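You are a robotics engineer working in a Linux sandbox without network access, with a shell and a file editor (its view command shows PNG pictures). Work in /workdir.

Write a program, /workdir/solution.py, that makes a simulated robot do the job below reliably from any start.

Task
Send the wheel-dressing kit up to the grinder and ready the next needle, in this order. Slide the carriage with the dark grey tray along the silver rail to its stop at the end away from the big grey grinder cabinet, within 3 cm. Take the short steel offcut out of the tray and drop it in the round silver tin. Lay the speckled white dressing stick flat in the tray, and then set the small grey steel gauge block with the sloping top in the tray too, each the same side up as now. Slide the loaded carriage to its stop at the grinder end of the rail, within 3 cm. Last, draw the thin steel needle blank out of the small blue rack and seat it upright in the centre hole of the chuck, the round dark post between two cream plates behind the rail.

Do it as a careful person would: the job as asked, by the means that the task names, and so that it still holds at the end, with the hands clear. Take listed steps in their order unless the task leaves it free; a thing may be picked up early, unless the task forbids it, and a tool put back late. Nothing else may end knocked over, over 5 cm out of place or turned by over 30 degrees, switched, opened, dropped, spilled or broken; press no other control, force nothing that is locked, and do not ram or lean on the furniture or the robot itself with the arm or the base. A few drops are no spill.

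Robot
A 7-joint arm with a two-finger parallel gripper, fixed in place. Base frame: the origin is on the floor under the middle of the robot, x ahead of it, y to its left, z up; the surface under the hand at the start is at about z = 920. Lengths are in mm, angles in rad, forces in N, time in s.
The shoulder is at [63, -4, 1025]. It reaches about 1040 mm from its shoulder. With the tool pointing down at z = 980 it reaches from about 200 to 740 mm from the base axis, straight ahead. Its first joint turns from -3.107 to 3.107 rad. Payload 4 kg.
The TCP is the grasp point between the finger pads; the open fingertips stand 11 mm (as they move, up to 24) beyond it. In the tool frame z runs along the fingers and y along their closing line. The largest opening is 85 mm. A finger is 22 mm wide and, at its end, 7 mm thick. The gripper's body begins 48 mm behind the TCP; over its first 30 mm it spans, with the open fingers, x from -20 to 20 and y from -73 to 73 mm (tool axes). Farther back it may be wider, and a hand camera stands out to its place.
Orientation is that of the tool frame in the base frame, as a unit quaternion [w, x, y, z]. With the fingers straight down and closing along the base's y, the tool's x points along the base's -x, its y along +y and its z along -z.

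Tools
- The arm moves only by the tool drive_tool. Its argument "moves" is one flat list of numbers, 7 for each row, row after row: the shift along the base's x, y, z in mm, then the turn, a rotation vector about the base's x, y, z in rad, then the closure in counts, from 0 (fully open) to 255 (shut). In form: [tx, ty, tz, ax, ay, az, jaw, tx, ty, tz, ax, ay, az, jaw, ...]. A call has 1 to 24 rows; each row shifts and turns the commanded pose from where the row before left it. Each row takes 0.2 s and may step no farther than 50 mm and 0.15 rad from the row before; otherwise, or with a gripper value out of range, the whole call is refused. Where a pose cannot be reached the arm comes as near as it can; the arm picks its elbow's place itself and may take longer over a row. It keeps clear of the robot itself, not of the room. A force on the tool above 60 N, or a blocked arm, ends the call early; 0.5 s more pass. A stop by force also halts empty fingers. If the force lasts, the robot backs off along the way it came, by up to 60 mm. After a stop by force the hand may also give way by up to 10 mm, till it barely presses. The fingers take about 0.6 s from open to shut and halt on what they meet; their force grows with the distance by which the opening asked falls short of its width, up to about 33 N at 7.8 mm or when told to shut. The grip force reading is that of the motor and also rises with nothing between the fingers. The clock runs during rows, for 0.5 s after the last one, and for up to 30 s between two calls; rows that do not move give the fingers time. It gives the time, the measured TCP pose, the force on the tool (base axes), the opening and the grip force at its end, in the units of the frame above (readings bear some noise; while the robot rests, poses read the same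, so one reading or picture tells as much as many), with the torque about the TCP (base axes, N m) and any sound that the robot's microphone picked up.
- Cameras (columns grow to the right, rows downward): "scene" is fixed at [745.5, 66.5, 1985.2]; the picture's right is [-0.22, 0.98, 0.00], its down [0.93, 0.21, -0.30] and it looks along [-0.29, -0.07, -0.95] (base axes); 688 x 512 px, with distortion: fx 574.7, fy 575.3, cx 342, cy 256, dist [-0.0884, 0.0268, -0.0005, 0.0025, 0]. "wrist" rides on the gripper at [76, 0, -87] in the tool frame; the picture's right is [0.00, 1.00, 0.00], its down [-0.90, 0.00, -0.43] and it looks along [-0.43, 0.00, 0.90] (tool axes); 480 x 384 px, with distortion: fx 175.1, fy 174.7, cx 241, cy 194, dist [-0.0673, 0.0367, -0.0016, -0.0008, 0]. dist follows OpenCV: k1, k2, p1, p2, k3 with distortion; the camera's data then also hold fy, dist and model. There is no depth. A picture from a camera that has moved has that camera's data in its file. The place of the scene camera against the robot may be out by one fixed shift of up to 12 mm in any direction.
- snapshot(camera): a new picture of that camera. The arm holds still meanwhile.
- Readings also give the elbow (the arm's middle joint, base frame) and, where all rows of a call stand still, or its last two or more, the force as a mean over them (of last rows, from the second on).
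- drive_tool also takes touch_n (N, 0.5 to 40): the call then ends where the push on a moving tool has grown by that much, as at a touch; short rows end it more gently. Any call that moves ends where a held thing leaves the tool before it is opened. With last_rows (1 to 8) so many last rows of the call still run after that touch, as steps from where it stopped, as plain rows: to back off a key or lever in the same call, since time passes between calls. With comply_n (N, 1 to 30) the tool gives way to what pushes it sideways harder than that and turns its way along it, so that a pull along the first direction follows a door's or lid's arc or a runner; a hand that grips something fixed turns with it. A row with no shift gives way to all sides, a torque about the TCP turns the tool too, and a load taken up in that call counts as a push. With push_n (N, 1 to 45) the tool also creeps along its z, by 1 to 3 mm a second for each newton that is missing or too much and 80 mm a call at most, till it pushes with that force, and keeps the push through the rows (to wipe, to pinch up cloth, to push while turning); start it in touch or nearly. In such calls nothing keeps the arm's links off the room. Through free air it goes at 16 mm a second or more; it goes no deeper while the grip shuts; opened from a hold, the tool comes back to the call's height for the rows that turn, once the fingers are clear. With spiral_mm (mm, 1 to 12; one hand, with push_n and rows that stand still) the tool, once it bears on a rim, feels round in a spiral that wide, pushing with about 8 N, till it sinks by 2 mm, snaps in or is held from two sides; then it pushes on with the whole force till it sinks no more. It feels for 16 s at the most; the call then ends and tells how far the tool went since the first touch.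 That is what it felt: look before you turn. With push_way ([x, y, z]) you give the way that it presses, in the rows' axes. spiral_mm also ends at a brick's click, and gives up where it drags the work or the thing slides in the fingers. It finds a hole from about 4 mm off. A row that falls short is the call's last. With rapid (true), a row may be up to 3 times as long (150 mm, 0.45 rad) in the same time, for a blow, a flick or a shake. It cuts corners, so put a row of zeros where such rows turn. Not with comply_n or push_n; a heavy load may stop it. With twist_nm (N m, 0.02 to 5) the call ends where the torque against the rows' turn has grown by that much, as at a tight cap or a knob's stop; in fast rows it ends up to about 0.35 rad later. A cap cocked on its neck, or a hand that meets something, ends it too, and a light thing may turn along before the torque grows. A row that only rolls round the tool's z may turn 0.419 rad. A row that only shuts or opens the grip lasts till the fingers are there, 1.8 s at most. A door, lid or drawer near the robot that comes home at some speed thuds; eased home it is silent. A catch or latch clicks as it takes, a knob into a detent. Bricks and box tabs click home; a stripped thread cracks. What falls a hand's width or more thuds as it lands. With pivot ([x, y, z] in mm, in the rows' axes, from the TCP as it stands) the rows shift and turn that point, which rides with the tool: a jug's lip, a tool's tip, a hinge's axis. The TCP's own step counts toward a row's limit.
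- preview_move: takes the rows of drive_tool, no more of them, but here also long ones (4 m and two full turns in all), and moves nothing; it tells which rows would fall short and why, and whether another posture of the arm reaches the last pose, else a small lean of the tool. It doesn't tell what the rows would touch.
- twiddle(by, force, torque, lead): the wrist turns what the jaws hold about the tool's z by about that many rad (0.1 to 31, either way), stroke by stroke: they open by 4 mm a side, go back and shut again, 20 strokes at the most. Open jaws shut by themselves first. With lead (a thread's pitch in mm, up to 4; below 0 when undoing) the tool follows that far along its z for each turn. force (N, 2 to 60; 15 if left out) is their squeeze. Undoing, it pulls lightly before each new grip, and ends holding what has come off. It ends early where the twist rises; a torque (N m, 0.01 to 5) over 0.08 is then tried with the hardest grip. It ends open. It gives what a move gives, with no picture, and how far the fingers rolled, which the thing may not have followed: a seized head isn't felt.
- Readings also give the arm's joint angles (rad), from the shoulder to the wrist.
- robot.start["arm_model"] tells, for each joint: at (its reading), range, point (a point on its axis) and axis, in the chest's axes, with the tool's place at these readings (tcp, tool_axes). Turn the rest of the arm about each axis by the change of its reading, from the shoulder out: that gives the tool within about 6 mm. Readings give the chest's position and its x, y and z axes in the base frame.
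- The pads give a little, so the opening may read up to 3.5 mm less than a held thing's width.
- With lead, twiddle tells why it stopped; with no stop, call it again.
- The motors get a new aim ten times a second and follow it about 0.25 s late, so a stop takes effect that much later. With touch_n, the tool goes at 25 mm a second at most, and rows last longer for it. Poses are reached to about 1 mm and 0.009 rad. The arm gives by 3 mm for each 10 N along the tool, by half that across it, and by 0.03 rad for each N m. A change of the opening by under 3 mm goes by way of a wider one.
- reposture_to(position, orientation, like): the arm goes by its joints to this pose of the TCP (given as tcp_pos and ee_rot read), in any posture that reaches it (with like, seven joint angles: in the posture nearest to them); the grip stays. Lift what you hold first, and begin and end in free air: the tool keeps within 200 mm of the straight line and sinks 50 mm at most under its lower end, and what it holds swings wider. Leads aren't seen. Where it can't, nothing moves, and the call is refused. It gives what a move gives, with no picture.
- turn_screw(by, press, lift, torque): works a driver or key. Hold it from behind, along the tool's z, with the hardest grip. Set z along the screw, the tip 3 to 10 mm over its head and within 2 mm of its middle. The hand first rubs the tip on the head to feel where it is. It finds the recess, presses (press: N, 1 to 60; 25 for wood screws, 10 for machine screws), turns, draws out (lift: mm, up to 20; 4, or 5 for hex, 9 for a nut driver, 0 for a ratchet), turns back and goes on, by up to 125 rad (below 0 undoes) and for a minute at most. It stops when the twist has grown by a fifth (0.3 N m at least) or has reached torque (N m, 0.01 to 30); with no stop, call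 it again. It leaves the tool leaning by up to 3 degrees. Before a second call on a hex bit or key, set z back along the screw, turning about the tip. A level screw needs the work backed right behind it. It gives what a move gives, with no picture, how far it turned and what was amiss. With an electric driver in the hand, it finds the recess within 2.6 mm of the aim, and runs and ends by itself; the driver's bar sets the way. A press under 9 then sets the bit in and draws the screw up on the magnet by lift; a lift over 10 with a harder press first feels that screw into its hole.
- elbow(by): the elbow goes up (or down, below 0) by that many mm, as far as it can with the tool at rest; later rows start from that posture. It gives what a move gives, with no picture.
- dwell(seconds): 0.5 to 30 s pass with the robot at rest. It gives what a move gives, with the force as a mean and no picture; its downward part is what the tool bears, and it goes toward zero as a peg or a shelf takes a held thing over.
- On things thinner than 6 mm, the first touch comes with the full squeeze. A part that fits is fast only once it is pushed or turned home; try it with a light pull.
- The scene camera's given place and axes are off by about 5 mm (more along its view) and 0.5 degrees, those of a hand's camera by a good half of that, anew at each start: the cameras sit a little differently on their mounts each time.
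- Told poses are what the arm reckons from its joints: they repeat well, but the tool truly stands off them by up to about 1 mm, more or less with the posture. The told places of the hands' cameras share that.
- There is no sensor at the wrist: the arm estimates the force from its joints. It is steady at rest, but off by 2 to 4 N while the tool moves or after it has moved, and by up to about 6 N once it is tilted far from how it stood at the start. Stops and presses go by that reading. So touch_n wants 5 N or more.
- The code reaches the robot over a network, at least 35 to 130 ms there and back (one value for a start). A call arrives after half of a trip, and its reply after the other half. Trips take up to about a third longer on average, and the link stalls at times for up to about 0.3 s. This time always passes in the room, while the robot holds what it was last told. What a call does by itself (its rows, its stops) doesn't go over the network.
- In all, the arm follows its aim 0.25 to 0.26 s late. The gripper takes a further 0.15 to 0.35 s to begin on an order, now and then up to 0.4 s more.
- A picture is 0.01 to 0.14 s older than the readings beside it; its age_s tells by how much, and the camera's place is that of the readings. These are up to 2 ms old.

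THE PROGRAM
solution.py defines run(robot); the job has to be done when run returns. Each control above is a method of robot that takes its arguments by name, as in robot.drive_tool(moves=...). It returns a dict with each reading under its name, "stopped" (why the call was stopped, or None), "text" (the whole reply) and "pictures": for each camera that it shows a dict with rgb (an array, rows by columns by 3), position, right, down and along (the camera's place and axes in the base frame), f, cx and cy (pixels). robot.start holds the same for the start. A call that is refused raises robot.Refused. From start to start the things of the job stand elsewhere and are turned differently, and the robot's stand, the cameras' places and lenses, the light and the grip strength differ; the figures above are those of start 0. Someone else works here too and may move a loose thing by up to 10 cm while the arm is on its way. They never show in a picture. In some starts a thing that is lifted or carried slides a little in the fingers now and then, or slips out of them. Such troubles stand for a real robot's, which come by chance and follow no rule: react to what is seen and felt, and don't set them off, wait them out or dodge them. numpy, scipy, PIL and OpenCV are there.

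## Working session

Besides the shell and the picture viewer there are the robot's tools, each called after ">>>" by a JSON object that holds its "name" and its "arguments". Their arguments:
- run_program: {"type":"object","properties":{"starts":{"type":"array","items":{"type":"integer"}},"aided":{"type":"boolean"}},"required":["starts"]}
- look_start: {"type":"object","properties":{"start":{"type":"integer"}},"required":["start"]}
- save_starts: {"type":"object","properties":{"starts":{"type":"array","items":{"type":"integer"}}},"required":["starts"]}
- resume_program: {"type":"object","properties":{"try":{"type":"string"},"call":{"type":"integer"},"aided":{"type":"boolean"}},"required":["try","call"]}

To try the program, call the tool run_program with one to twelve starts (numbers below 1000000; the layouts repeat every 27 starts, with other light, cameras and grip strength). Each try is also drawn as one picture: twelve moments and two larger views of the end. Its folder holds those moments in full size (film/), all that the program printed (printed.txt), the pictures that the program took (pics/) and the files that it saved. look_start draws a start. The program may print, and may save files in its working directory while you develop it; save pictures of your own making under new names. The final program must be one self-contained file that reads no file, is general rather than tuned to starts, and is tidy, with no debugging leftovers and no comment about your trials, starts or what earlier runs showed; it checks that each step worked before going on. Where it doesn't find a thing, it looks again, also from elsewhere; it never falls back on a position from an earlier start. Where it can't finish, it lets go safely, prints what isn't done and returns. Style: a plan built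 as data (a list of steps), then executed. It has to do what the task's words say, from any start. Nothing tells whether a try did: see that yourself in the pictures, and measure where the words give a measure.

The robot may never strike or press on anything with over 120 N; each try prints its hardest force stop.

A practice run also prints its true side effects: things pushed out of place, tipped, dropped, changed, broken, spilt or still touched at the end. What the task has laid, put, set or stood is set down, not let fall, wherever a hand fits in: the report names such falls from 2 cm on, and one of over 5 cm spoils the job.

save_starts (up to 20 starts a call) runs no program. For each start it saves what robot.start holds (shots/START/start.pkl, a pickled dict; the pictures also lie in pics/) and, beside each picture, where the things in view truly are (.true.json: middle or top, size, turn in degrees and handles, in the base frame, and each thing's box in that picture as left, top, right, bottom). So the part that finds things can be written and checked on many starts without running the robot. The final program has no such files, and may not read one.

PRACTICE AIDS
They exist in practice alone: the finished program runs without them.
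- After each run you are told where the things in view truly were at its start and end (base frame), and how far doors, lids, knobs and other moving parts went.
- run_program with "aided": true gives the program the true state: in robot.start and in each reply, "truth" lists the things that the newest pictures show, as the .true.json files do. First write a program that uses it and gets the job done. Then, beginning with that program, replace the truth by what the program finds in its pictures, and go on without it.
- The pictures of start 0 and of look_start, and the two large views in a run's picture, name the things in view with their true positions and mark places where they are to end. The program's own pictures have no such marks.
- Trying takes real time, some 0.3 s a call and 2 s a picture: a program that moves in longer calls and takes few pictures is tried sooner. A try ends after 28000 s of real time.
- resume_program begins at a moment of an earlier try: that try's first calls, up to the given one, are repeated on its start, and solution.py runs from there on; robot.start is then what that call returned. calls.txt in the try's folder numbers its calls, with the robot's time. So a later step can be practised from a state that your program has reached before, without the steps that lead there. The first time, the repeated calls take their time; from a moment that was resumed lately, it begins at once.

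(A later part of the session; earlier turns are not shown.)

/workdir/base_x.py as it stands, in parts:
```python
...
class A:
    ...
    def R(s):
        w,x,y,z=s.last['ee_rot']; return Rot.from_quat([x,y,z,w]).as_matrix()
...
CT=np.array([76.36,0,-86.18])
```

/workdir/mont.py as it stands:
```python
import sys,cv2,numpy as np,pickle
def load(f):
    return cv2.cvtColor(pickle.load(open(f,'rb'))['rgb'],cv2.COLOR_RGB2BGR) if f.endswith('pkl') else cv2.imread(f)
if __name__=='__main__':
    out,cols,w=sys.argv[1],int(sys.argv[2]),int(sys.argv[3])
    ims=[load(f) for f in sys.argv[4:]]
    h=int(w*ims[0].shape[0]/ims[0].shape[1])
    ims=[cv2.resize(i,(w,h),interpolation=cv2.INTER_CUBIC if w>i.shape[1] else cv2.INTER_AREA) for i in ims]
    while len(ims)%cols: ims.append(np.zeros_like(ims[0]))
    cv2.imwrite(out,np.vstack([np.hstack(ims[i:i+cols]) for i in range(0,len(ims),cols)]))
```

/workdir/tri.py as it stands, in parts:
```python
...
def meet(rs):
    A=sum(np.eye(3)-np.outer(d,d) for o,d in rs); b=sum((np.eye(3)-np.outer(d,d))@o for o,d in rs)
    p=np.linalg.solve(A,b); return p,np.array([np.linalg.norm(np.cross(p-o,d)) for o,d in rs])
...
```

View /workdir/v/a.png

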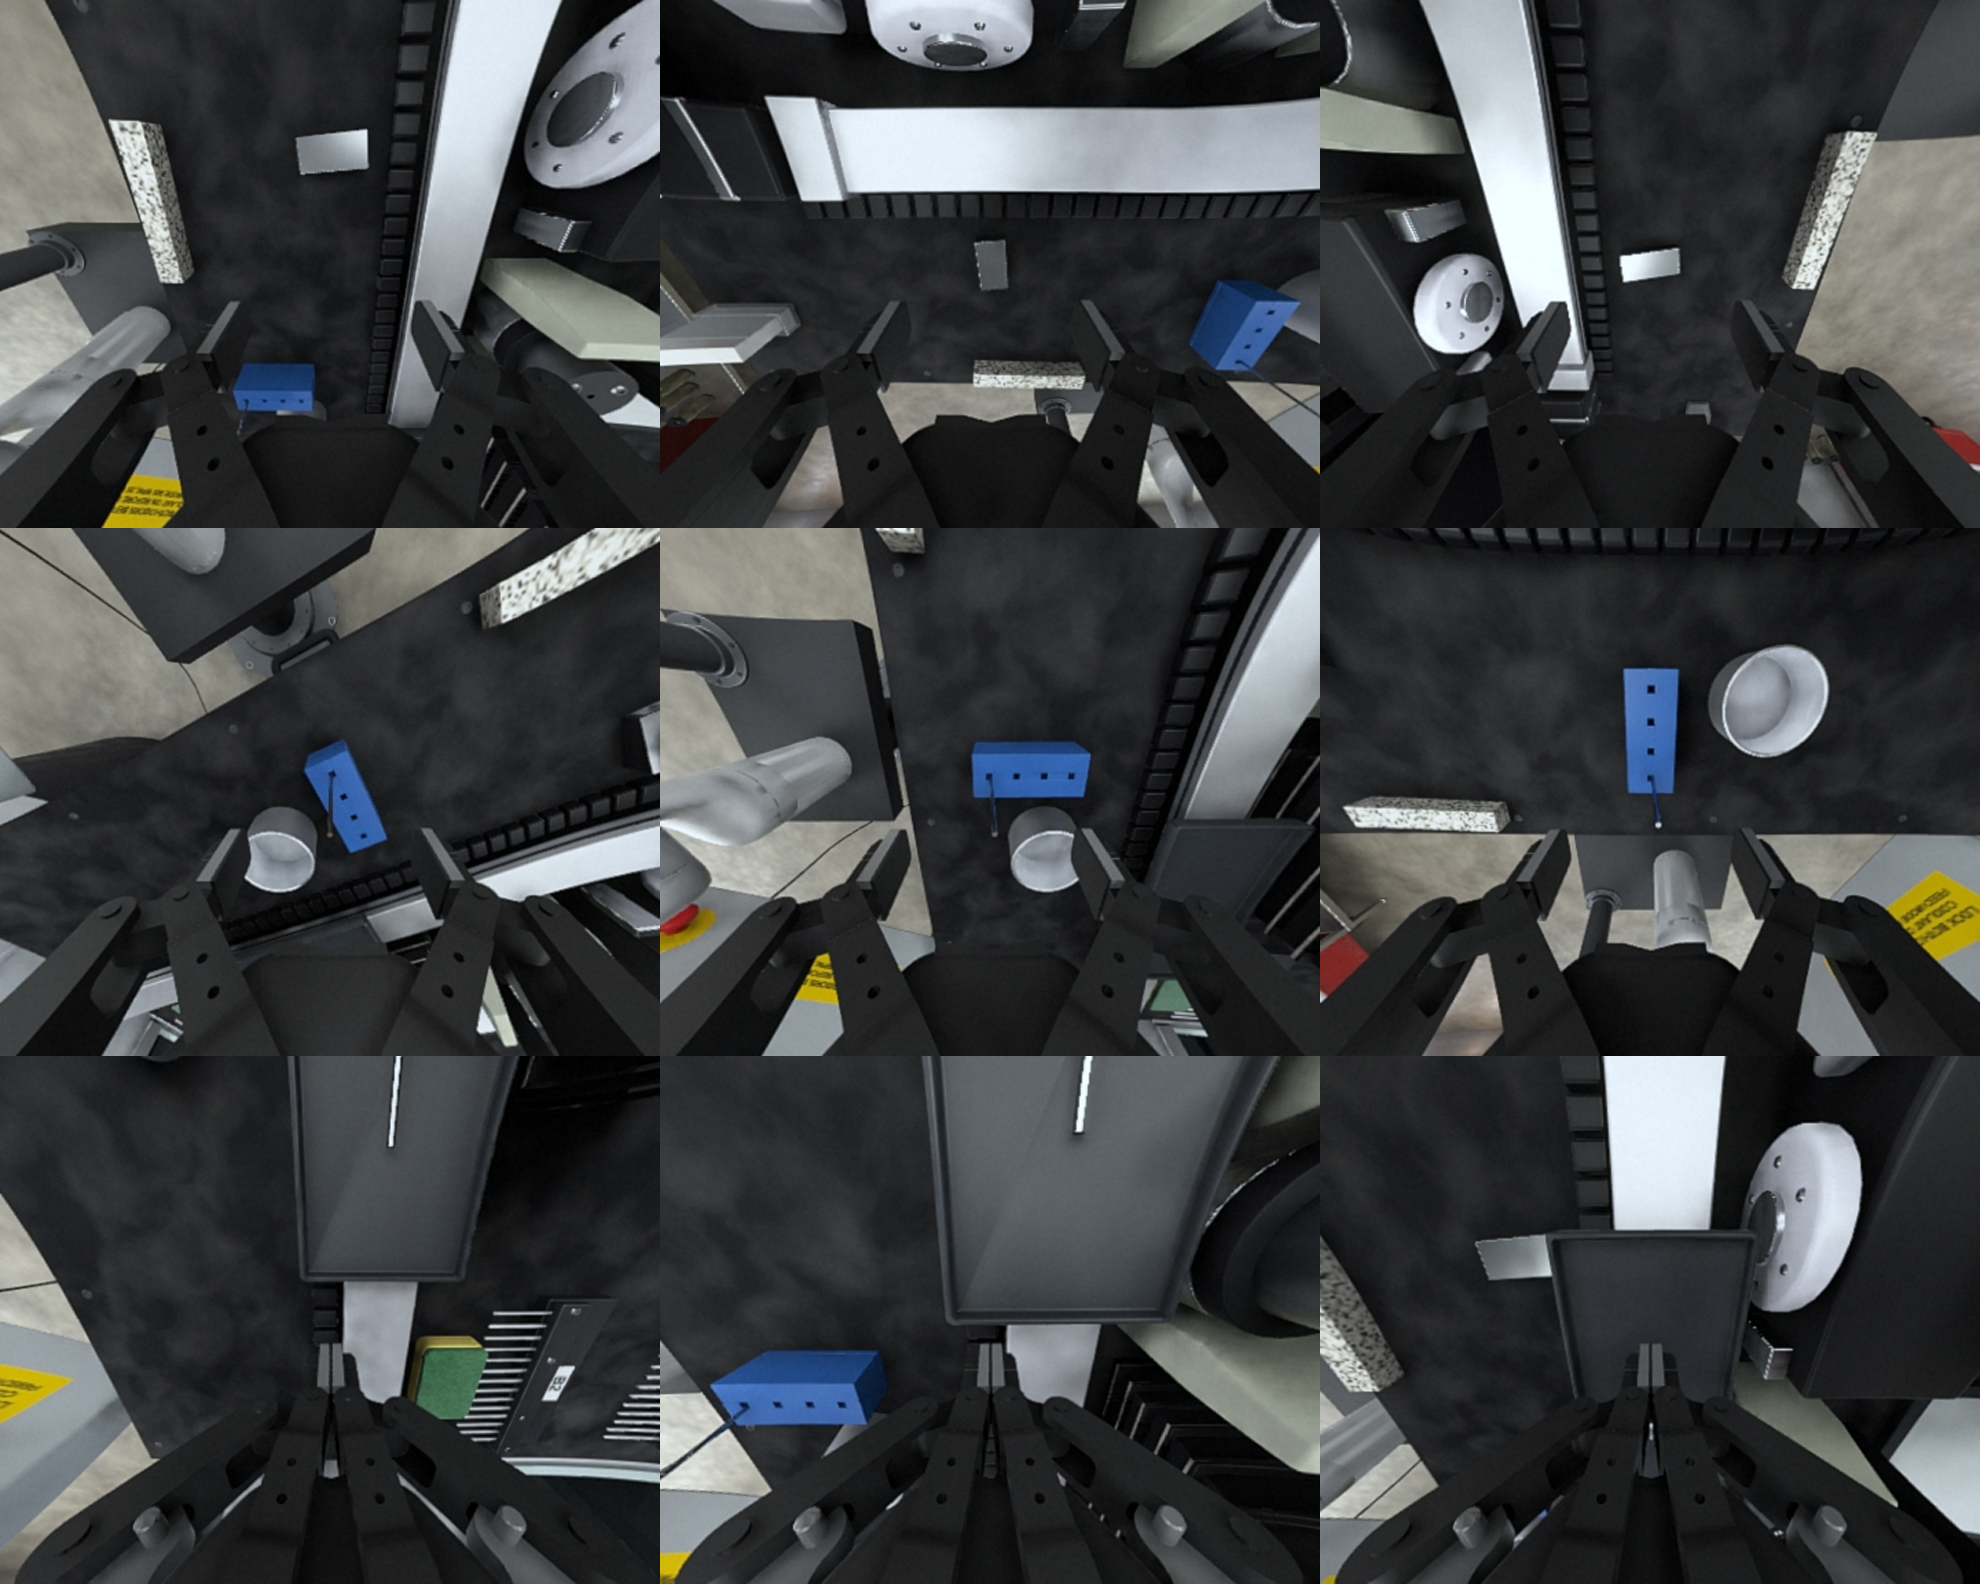

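View /workdir/v/b.png

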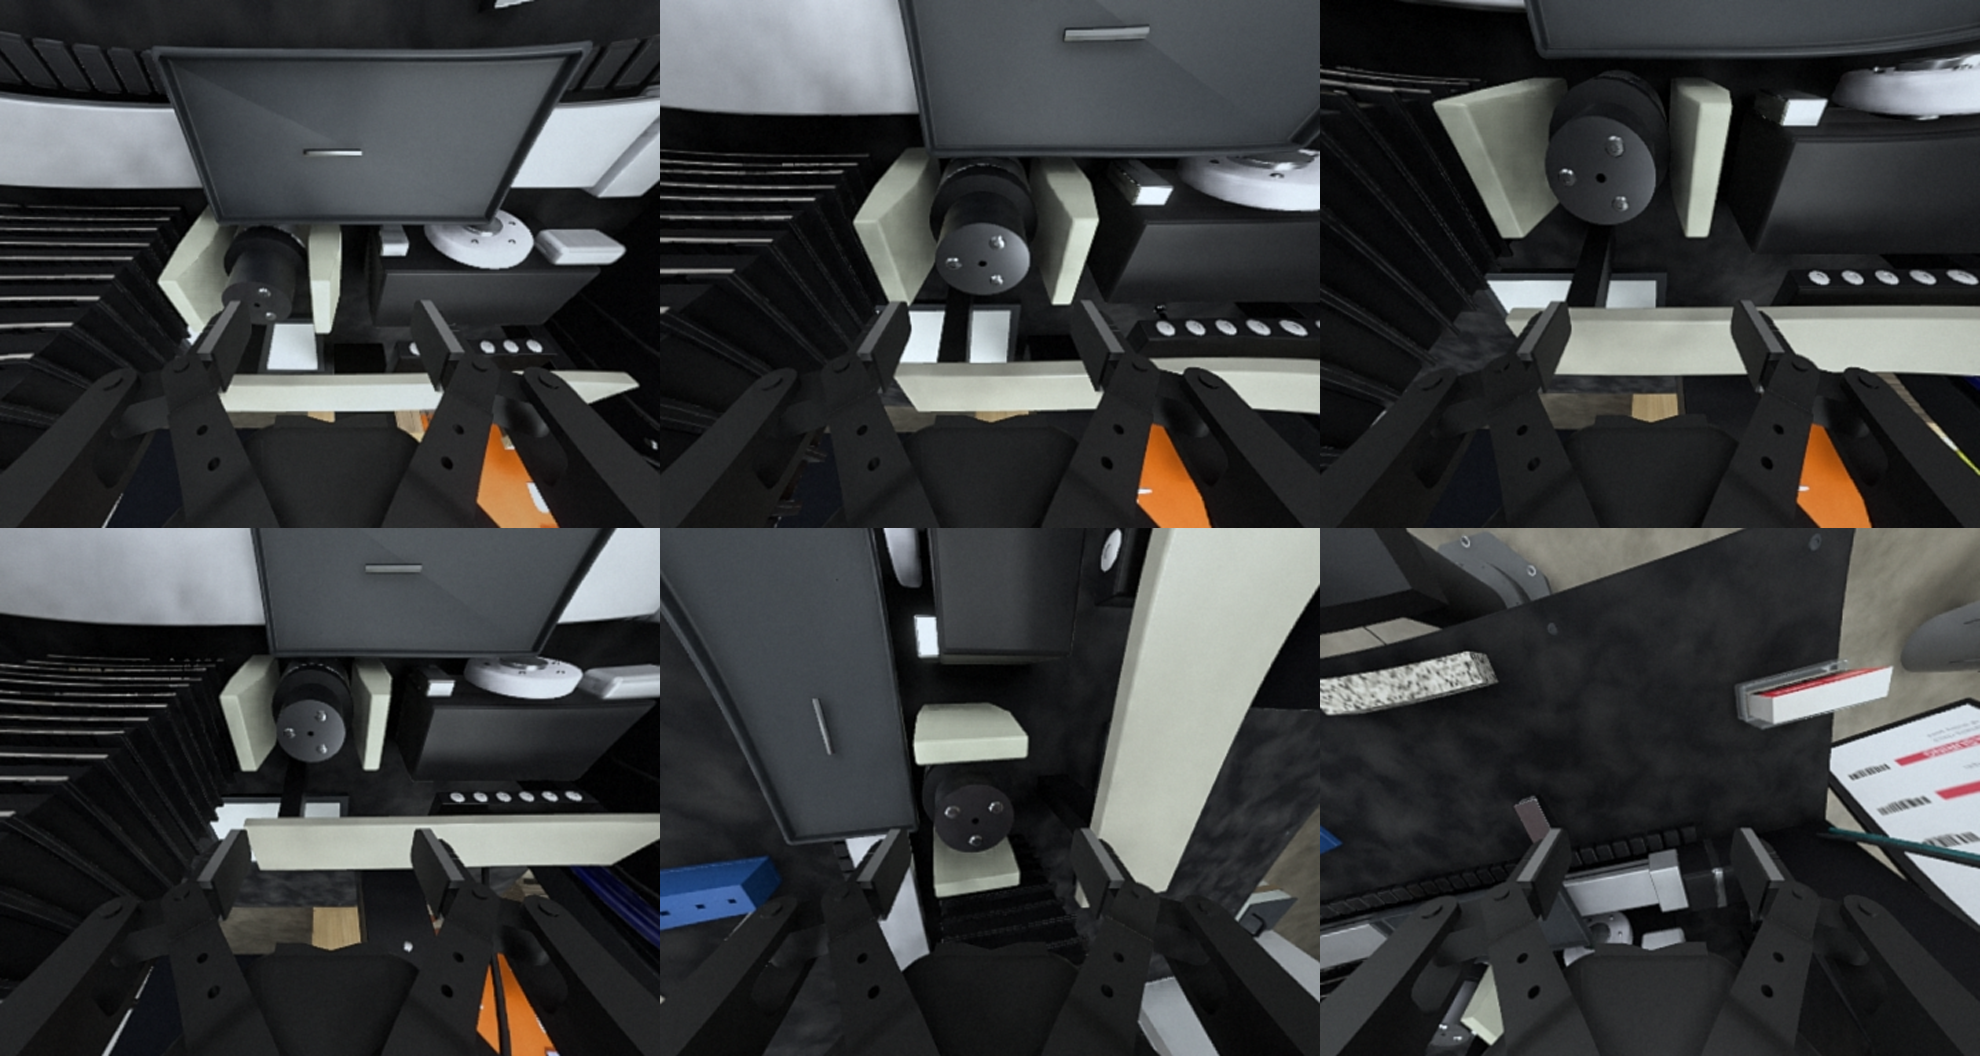

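```bash
cd /workdir; mkdir -p src; cat > src/20_camera.py <<'E'
# ---------------------------------------------------------------- cameras

class View:
    """One picture with its camera; `mount` corrects the told camera pose."""

    def __init__(self, pic, mount=None):
        self.rgb = np.asarray(pic["rgb"], np.float32)
        self.grey = self.rgb.mean(2)
        self.pos = np.array(pic["position"], float)
        self.axes = np.stack([pic["right"], pic["down"], pic["along"]], 1).astype(float)
        self.focal = np.array([pic["f"], pic.get("fy", pic["f"])], float)
        self.centre = np.array([pic["cx"], pic["cy"]], float)
        self.dist = np.array(pic.get("dist", np.zeros(5)), float)
        self.open = np.ones(self.grey.shape, np.float32)
        self.tool = None
        if mount is not None:
            self.pos = self.pos + self.axes @ mount[:3]
            self.axes = self.axes @ turn(mount[3:])

    def lens(self, local):
        """Pixels of points given in the camera's axes."""
        depth = np.maximum(local[..., 2], 1e-3)
        x, y = np.clip(local[..., 0] / depth, -9, 9), np.clip(local[..., 1] / depth, -9, 9)
        k1, k2, p1, p2, k3 = self.dist
        r = np.minimum(x * x + y * y, 4.0)
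        gain = 1 + r * (k1 + r * (k2 + r * k3))
        u = x * gain + 2 * p1 * x * y + p2 * (r + 2 * x * x)
        v = y * gain + p1 * (r + 2 * y * y) + 2 * p2 * x * y
        return np.stack([u, v], -1) * self.focal + self.centre

    def project(self, points):
        return self.lens((np.asarray(points, float) - self.pos) @ self.axes)

    def ray(self, pixel):
        local = np.append((np.asarray(pixel) - self.centre) / self.focal, 1.0)
        for _ in range(10):
            local[:2] += (pixel - self.lens(local)) / self.focal
        return unit(self.axes @ local)

    def at_height(self, point, z):
        """Where the line of sight through `point` meets the level z."""
        way = np.asarray(point, float) - self.pos
        return self.pos + way * (z - self.pos[2]) / way[2]

    def sample(self, image, points):
        """The image's values at points in space."""
        return pick_pixels(image, self.project(points))

    def sees(self, points):
        uv = self.project(points)
        inside = ((uv > 1) & (uv < np.array(self.grey.shape[::-1]) - 2)).all(-1)
        return inside & (pick_pixels(self.open, uv) > 0.99)

    def tone(self, blur):
        """Log brightness: its differences do not depend on the exposure."""
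        return np.log(cv2.GaussianBlur(self.grey, (0, 0), blur) + 8)


def pick_pixels(image, uv):
    flat = uv.reshape(-1, 2)
    values = ndimage.map_coordinates(image, [flat[:, 1], flat[:, 0]], order=1, mode="nearest")
    return values.reshape(uv.shape[:-1])


def dark_spots(grey, radius, blur):
    """How much darker each pixel is than the whole ring around it, 0 to 1."""
    ring = np.zeros((2 * radius + 1,) * 2, np.uint8)
    cv2.circle(ring, (radius, radius), radius, 1, 1)
    smooth = cv2.GaussianBlur(grey, (0, 0), blur)
    return np.clip(1 - (smooth + 2) / (cv2.erode(smooth, ring) + 2), 0, 1)


def spot_centre(grey, uv, radius):
    """The middle of the dark spot at `uv`, to a fraction of a pixel."""
    rows, cols = np.mgrid[-radius:radius + 1, -radius:radius + 1]
    reach = np.hypot(rows, cols)
    uv = np.array(uv, float)
    for _ in range(4):
        patch = cv2.getRectSubPix(grey, reach.shape, tuple(uv))
        around = np.median(patch[abs(reach - radius) < 0.6])
        depth = max(around - patch[reach < radius / 2].min(), 1.0)
        weight = np.clip((around - patch) / depth - 0.3, 0, 0.4) * (reach < radius) + 1e-9
        uv += np.array([(weight * cols).sum(), (weight * rows).sum()]) / weight.sum()
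    return uv


def calibrate_mount(view, tcp, rot):
    """The hand camera's mounting error, from the holes in the open gripper's knuckles."""
    holes = (tcp + KNUCKLE_HOLES @ rot.T - view.pos) @ view.axes
    shifts = lattice(*[np.arange(-11, 11.1, 0.5)] * 3)
    uv = view.lens(holes - shifts[:, None])
    spots = cv2.dilate(dark_spots(view.grey, 10, 1.4), np.ones((3, 3)))
    last_row = view.grey.shape[0] - 8
    scores = pick_pixels(spots, uv) * (uv[..., 1] < last_row + 6)
    best = np.argmax(scores.sum(1) - 0.002 * (shifts ** 2).sum(1))
    good = (scores[best] > 0.25) & (uv[best, :, 1] < last_row)
    if good.sum() < 2:
        return None
    smooth = cv2.GaussianBlur(view.grey, (0, 0), 1.0)
    seen = np.array([spot_centre(smooth, p, 10) for p in uv[best][good]])

    def misfit(mount):
        pixels = view.lens((holes[good] - mount[:3]) @ turn(mount[3:]))
        return np.r_[(pixels - seen).ravel() / 0.15, mount / MOUNT_PLAY]

    return least_squares(misfit, np.r_[shifts[best], 0, 0, 0], x_scale=MOUNT_PLAY).x


E
cat > geo.py <<'E'
import numpy as np,cv2,pickle
from scipy import ndimage
from scipy.optimize import least_squares
from scipy.spatial.transform import Rotation
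from tri import meet
turn=lambda v:Rotation.from_rotvec(v).as_matrix()
unit=lambda v:v/np.linalg.norm(v)
lattice=lambda *a:np.stack(np.meshgrid(*a,indexing='ij'),-1).reshape(-1,len(a))
KNUCKLE_HOLES=np.array([[19.5,s*y,z] for s in (-1,1) for y,z in ((29.58,-57.19),(23.97,-63.78))])
MOUNT_PLAY=np.array([1.7,1.7,3.3,.005,.005,.005])
exec(open('src/20_camera.py').read())
D='runs/008_start4/'
st=pickle.load(open(D+'start.pkl','rb'))
CR=np.array([[0,-.9027,-.4302],[1,0,0],[0,-.4302,.9027]]); CT=np.array([76.36,0,-86.18])
v=View(st['pictures']['wrist']); R=v.axes@CR.T
m=calibrate_mount(v,v.pos-R@CT,R); print(m*[1,1,1,57,57,57])
V=lambda n:View(pickle.load(open(D+n+'.pkl','rb')),m)
def tri(name,**obs):
    rs=[]
    for n,uv in obs.items():
        v=V(n); rs.append((v.pos,v.ray((np.array(uv)%[660,528]+.5)/1.375-.5)))
    p,e=meet(rs); print(name,p-[685,167,0],e)
if __name__=='__main__':
    tri('hole',chk0=(257,305),chk1=(982,263.5),chk2=(1600.5,178),chk3=(310,733),chk4=(975,821))
    tri('screw',chk1=(953,263.5),chk2=(1567,177),chk3=(290,733),chk4=(977,840))
    tri('R near in',chk1=(1075,216),chk2=(1703,93),chk3=(372,681)); tri('R near out',chk1=(1098,216),chk2=(1731,93),chk3=(391,681))
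    tri('R far in',chk1=(1053,304),chk2=(1684,236),chk3=(363,769)); tri('R far out',chk1=(1072,304),chk2=(1708,236),chk3=(379,769))
    tri('L near out',chk1=(855,220),chk2=(1434,102),chk3=(220,686)); tri('L far in',chk1=(911,305),chk2=(1522,237),chk3=(256,770))
    tri('tray nl',chk0=(152,47),chk4=(785,843),tray3=(946,1324)); tri('tray fl',chk0=(214,224),chk1=(925,156),chk3=(268,655),chk4=(917,829),tray3=(1178,1322))
    tri('tray nr',chk0=(592,41),tray4=(1546,1232)); tri('tray fr',chk0=(494,223),chk3=(545,657),tray4=(1758,1231))
    tri('b-+',blk0=(296,136),blk1=(980,290),blk2=(1679,274)); tri('b++',blk0=(367,129),blk1=(974,242),blk2=(1622,281))
    tri('b+-',blk0=(368,167),blk1=(1004,240),blk2=(1620,254)); tri('b--',blk0=(300,174),blk1=(1008,288),blk2=(1679,248))
    tri('ndl top',ndl0=(329,835),ndl1=(994,835),ndl2=(1658,825)); tri('h1',ndl0=(332,774),ndl1=(989,776),ndl2=(1651,778));tri('h2',ndl0=(343.5,796.5),ndl1=(1016,776),ndl2=(1651,751));tri('h4',ndl0=(363,836),ndl1=(1071,776),ndl2=(1651,689))
    tri('rack c',ndl0=(386,840),ndl1=(1090,753),ndl2=(1624,669))
    tri('endblock',blk1=(767,96),hold1=(1688,909)); tri('endblock2',blk1=(802,201),hold1=(1677,850))
    for n,pts in (('blk1',[(900,108),(900,192),(900,216)]),('tray4',[(1612,1200),(1712,1200),(1574,1200)]),('chk0',[(100,104),(100,185)]),('tray3',[(1010,1335),(1097,1335)]),('blk0',[(445,150),(517,150),(391,150)])):
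        v=V(n); print(n,v.pos-[685,167,0],[[ (v.at_height(v.pos+v.ray((np.array(uv)%[660,528]+.5)/1.375-.5),z)[0]-685).round(1).item() for z in (940,950,960)] for uv in pts])
E
python3 geo.py; python3 - <<'E'
import sys; sys.path.insert(0,'/workdir')
from mont import *
a=load('/workdir/runs/008_start4/hand0.pkl');b=load('/workdir/runs/008_start4/hand1.pkl');c=load('/workdir/shots/18/pics/000_scene.png')
cv2.imwrite('/workdir/v/a.png',np.hstack([cv2.resize(i,(520,520),interpolation=cv2.INTER_CUBIC) for i in (a[60:300,250:490],b[120:360,0:240],c[0:200,390:590])]))
E
```

```text
[ 0.2  1.2 -2.9 -0.1  0.1  0.1]
hole [   0.5   -1.7 1036.6] [0.7 0.4 0.3 0.7 0.1]
screw [   1.2  -20.  1034.7] [0.2 0.6 0.3 0.6]
R near in [ -40.4   45.6 1044.6] [2.1 2.5 4.3]
R near out [ -40.2   58.  1043.7] [2.5 2.  4.3]
R far in [  34.    45.9 1042.3] [1.2 0.4 0.7]
R far out [  34.8   60.6 1041.5] [0.3 0.1 0.2]
L near out [ -36.7  -66.2 1040.8] [1.7 2.4 4.1]
L far in [  35.8  -54.5 1040.7] [0.9 0.5 0.4]
tray nl [-159.5  -33.5  991.5] [0.2 1.  1. ]
tray fl [-49.2 -36.  991. ] [1.6 1.7 2.4 3.2 3.4]
tray nr [-159.5  199.9  986.6] [0.1 0.1]
tray fr [-50.4 201.  992.5] [1.4 1.7 0.4]
b-+ [-239.   190.5  929.8] [0.4 0.4 0.4]
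b++ [-178.1  194.9  938.8] [0.7 0.6 1.2]
b+- [-176.5  165.   936.4] [1. 1. 1.]
b-- [-237.   159.3  929.9] [0.2 0.4 0.2]
ndl top [-316.7 -118.5 1044.8] [0.3 0.2 0.4]
h1 [-320.9 -114.2  961.4] [0.  0.2 0.2]
h2 [-296.8 -114.1  961.5] [0.1 0.2 0.1]
h4 [-248.3 -114.1  961.9] [0.4 0.1 0.3]
rack c [-234.6  -94.2  962.4] [1.3 1.1 0.3]
endblock [-62.7 329.8 971.2] [1.1 1.1]
endblock2 [-138.   338.1  953.7] [5.8 5.8]
blk1 [ -98.4  178.  1164.6] [[-64.5, -66.0, -67.5], [-130.0, -128.6, -127.2], [-152.1, -149.7, -147.3]]
tray4 [-103.6  210.6 1119.3] [[-130.6, -129.1, -127.6], [-63.4, -65.6, -67.9], [-156.2, -153.3, -150.4]]
chk0 [-160.    60.1 1162.5] [[-126.4, -127.9, -129.4], [-61.9, -66.3, -70.7]]
tray3 [-138.2   14.9 1095.1] [[-124.2, -125.1, -126.0], [-59.4, -64.4, -69.5]]
blk0 [-207.3  177.  1164.1] [[-111.3, -115.6, -119.9], [-49.0, -56.1, -63.1], [-157.6, -159.8, -162.0]]
```

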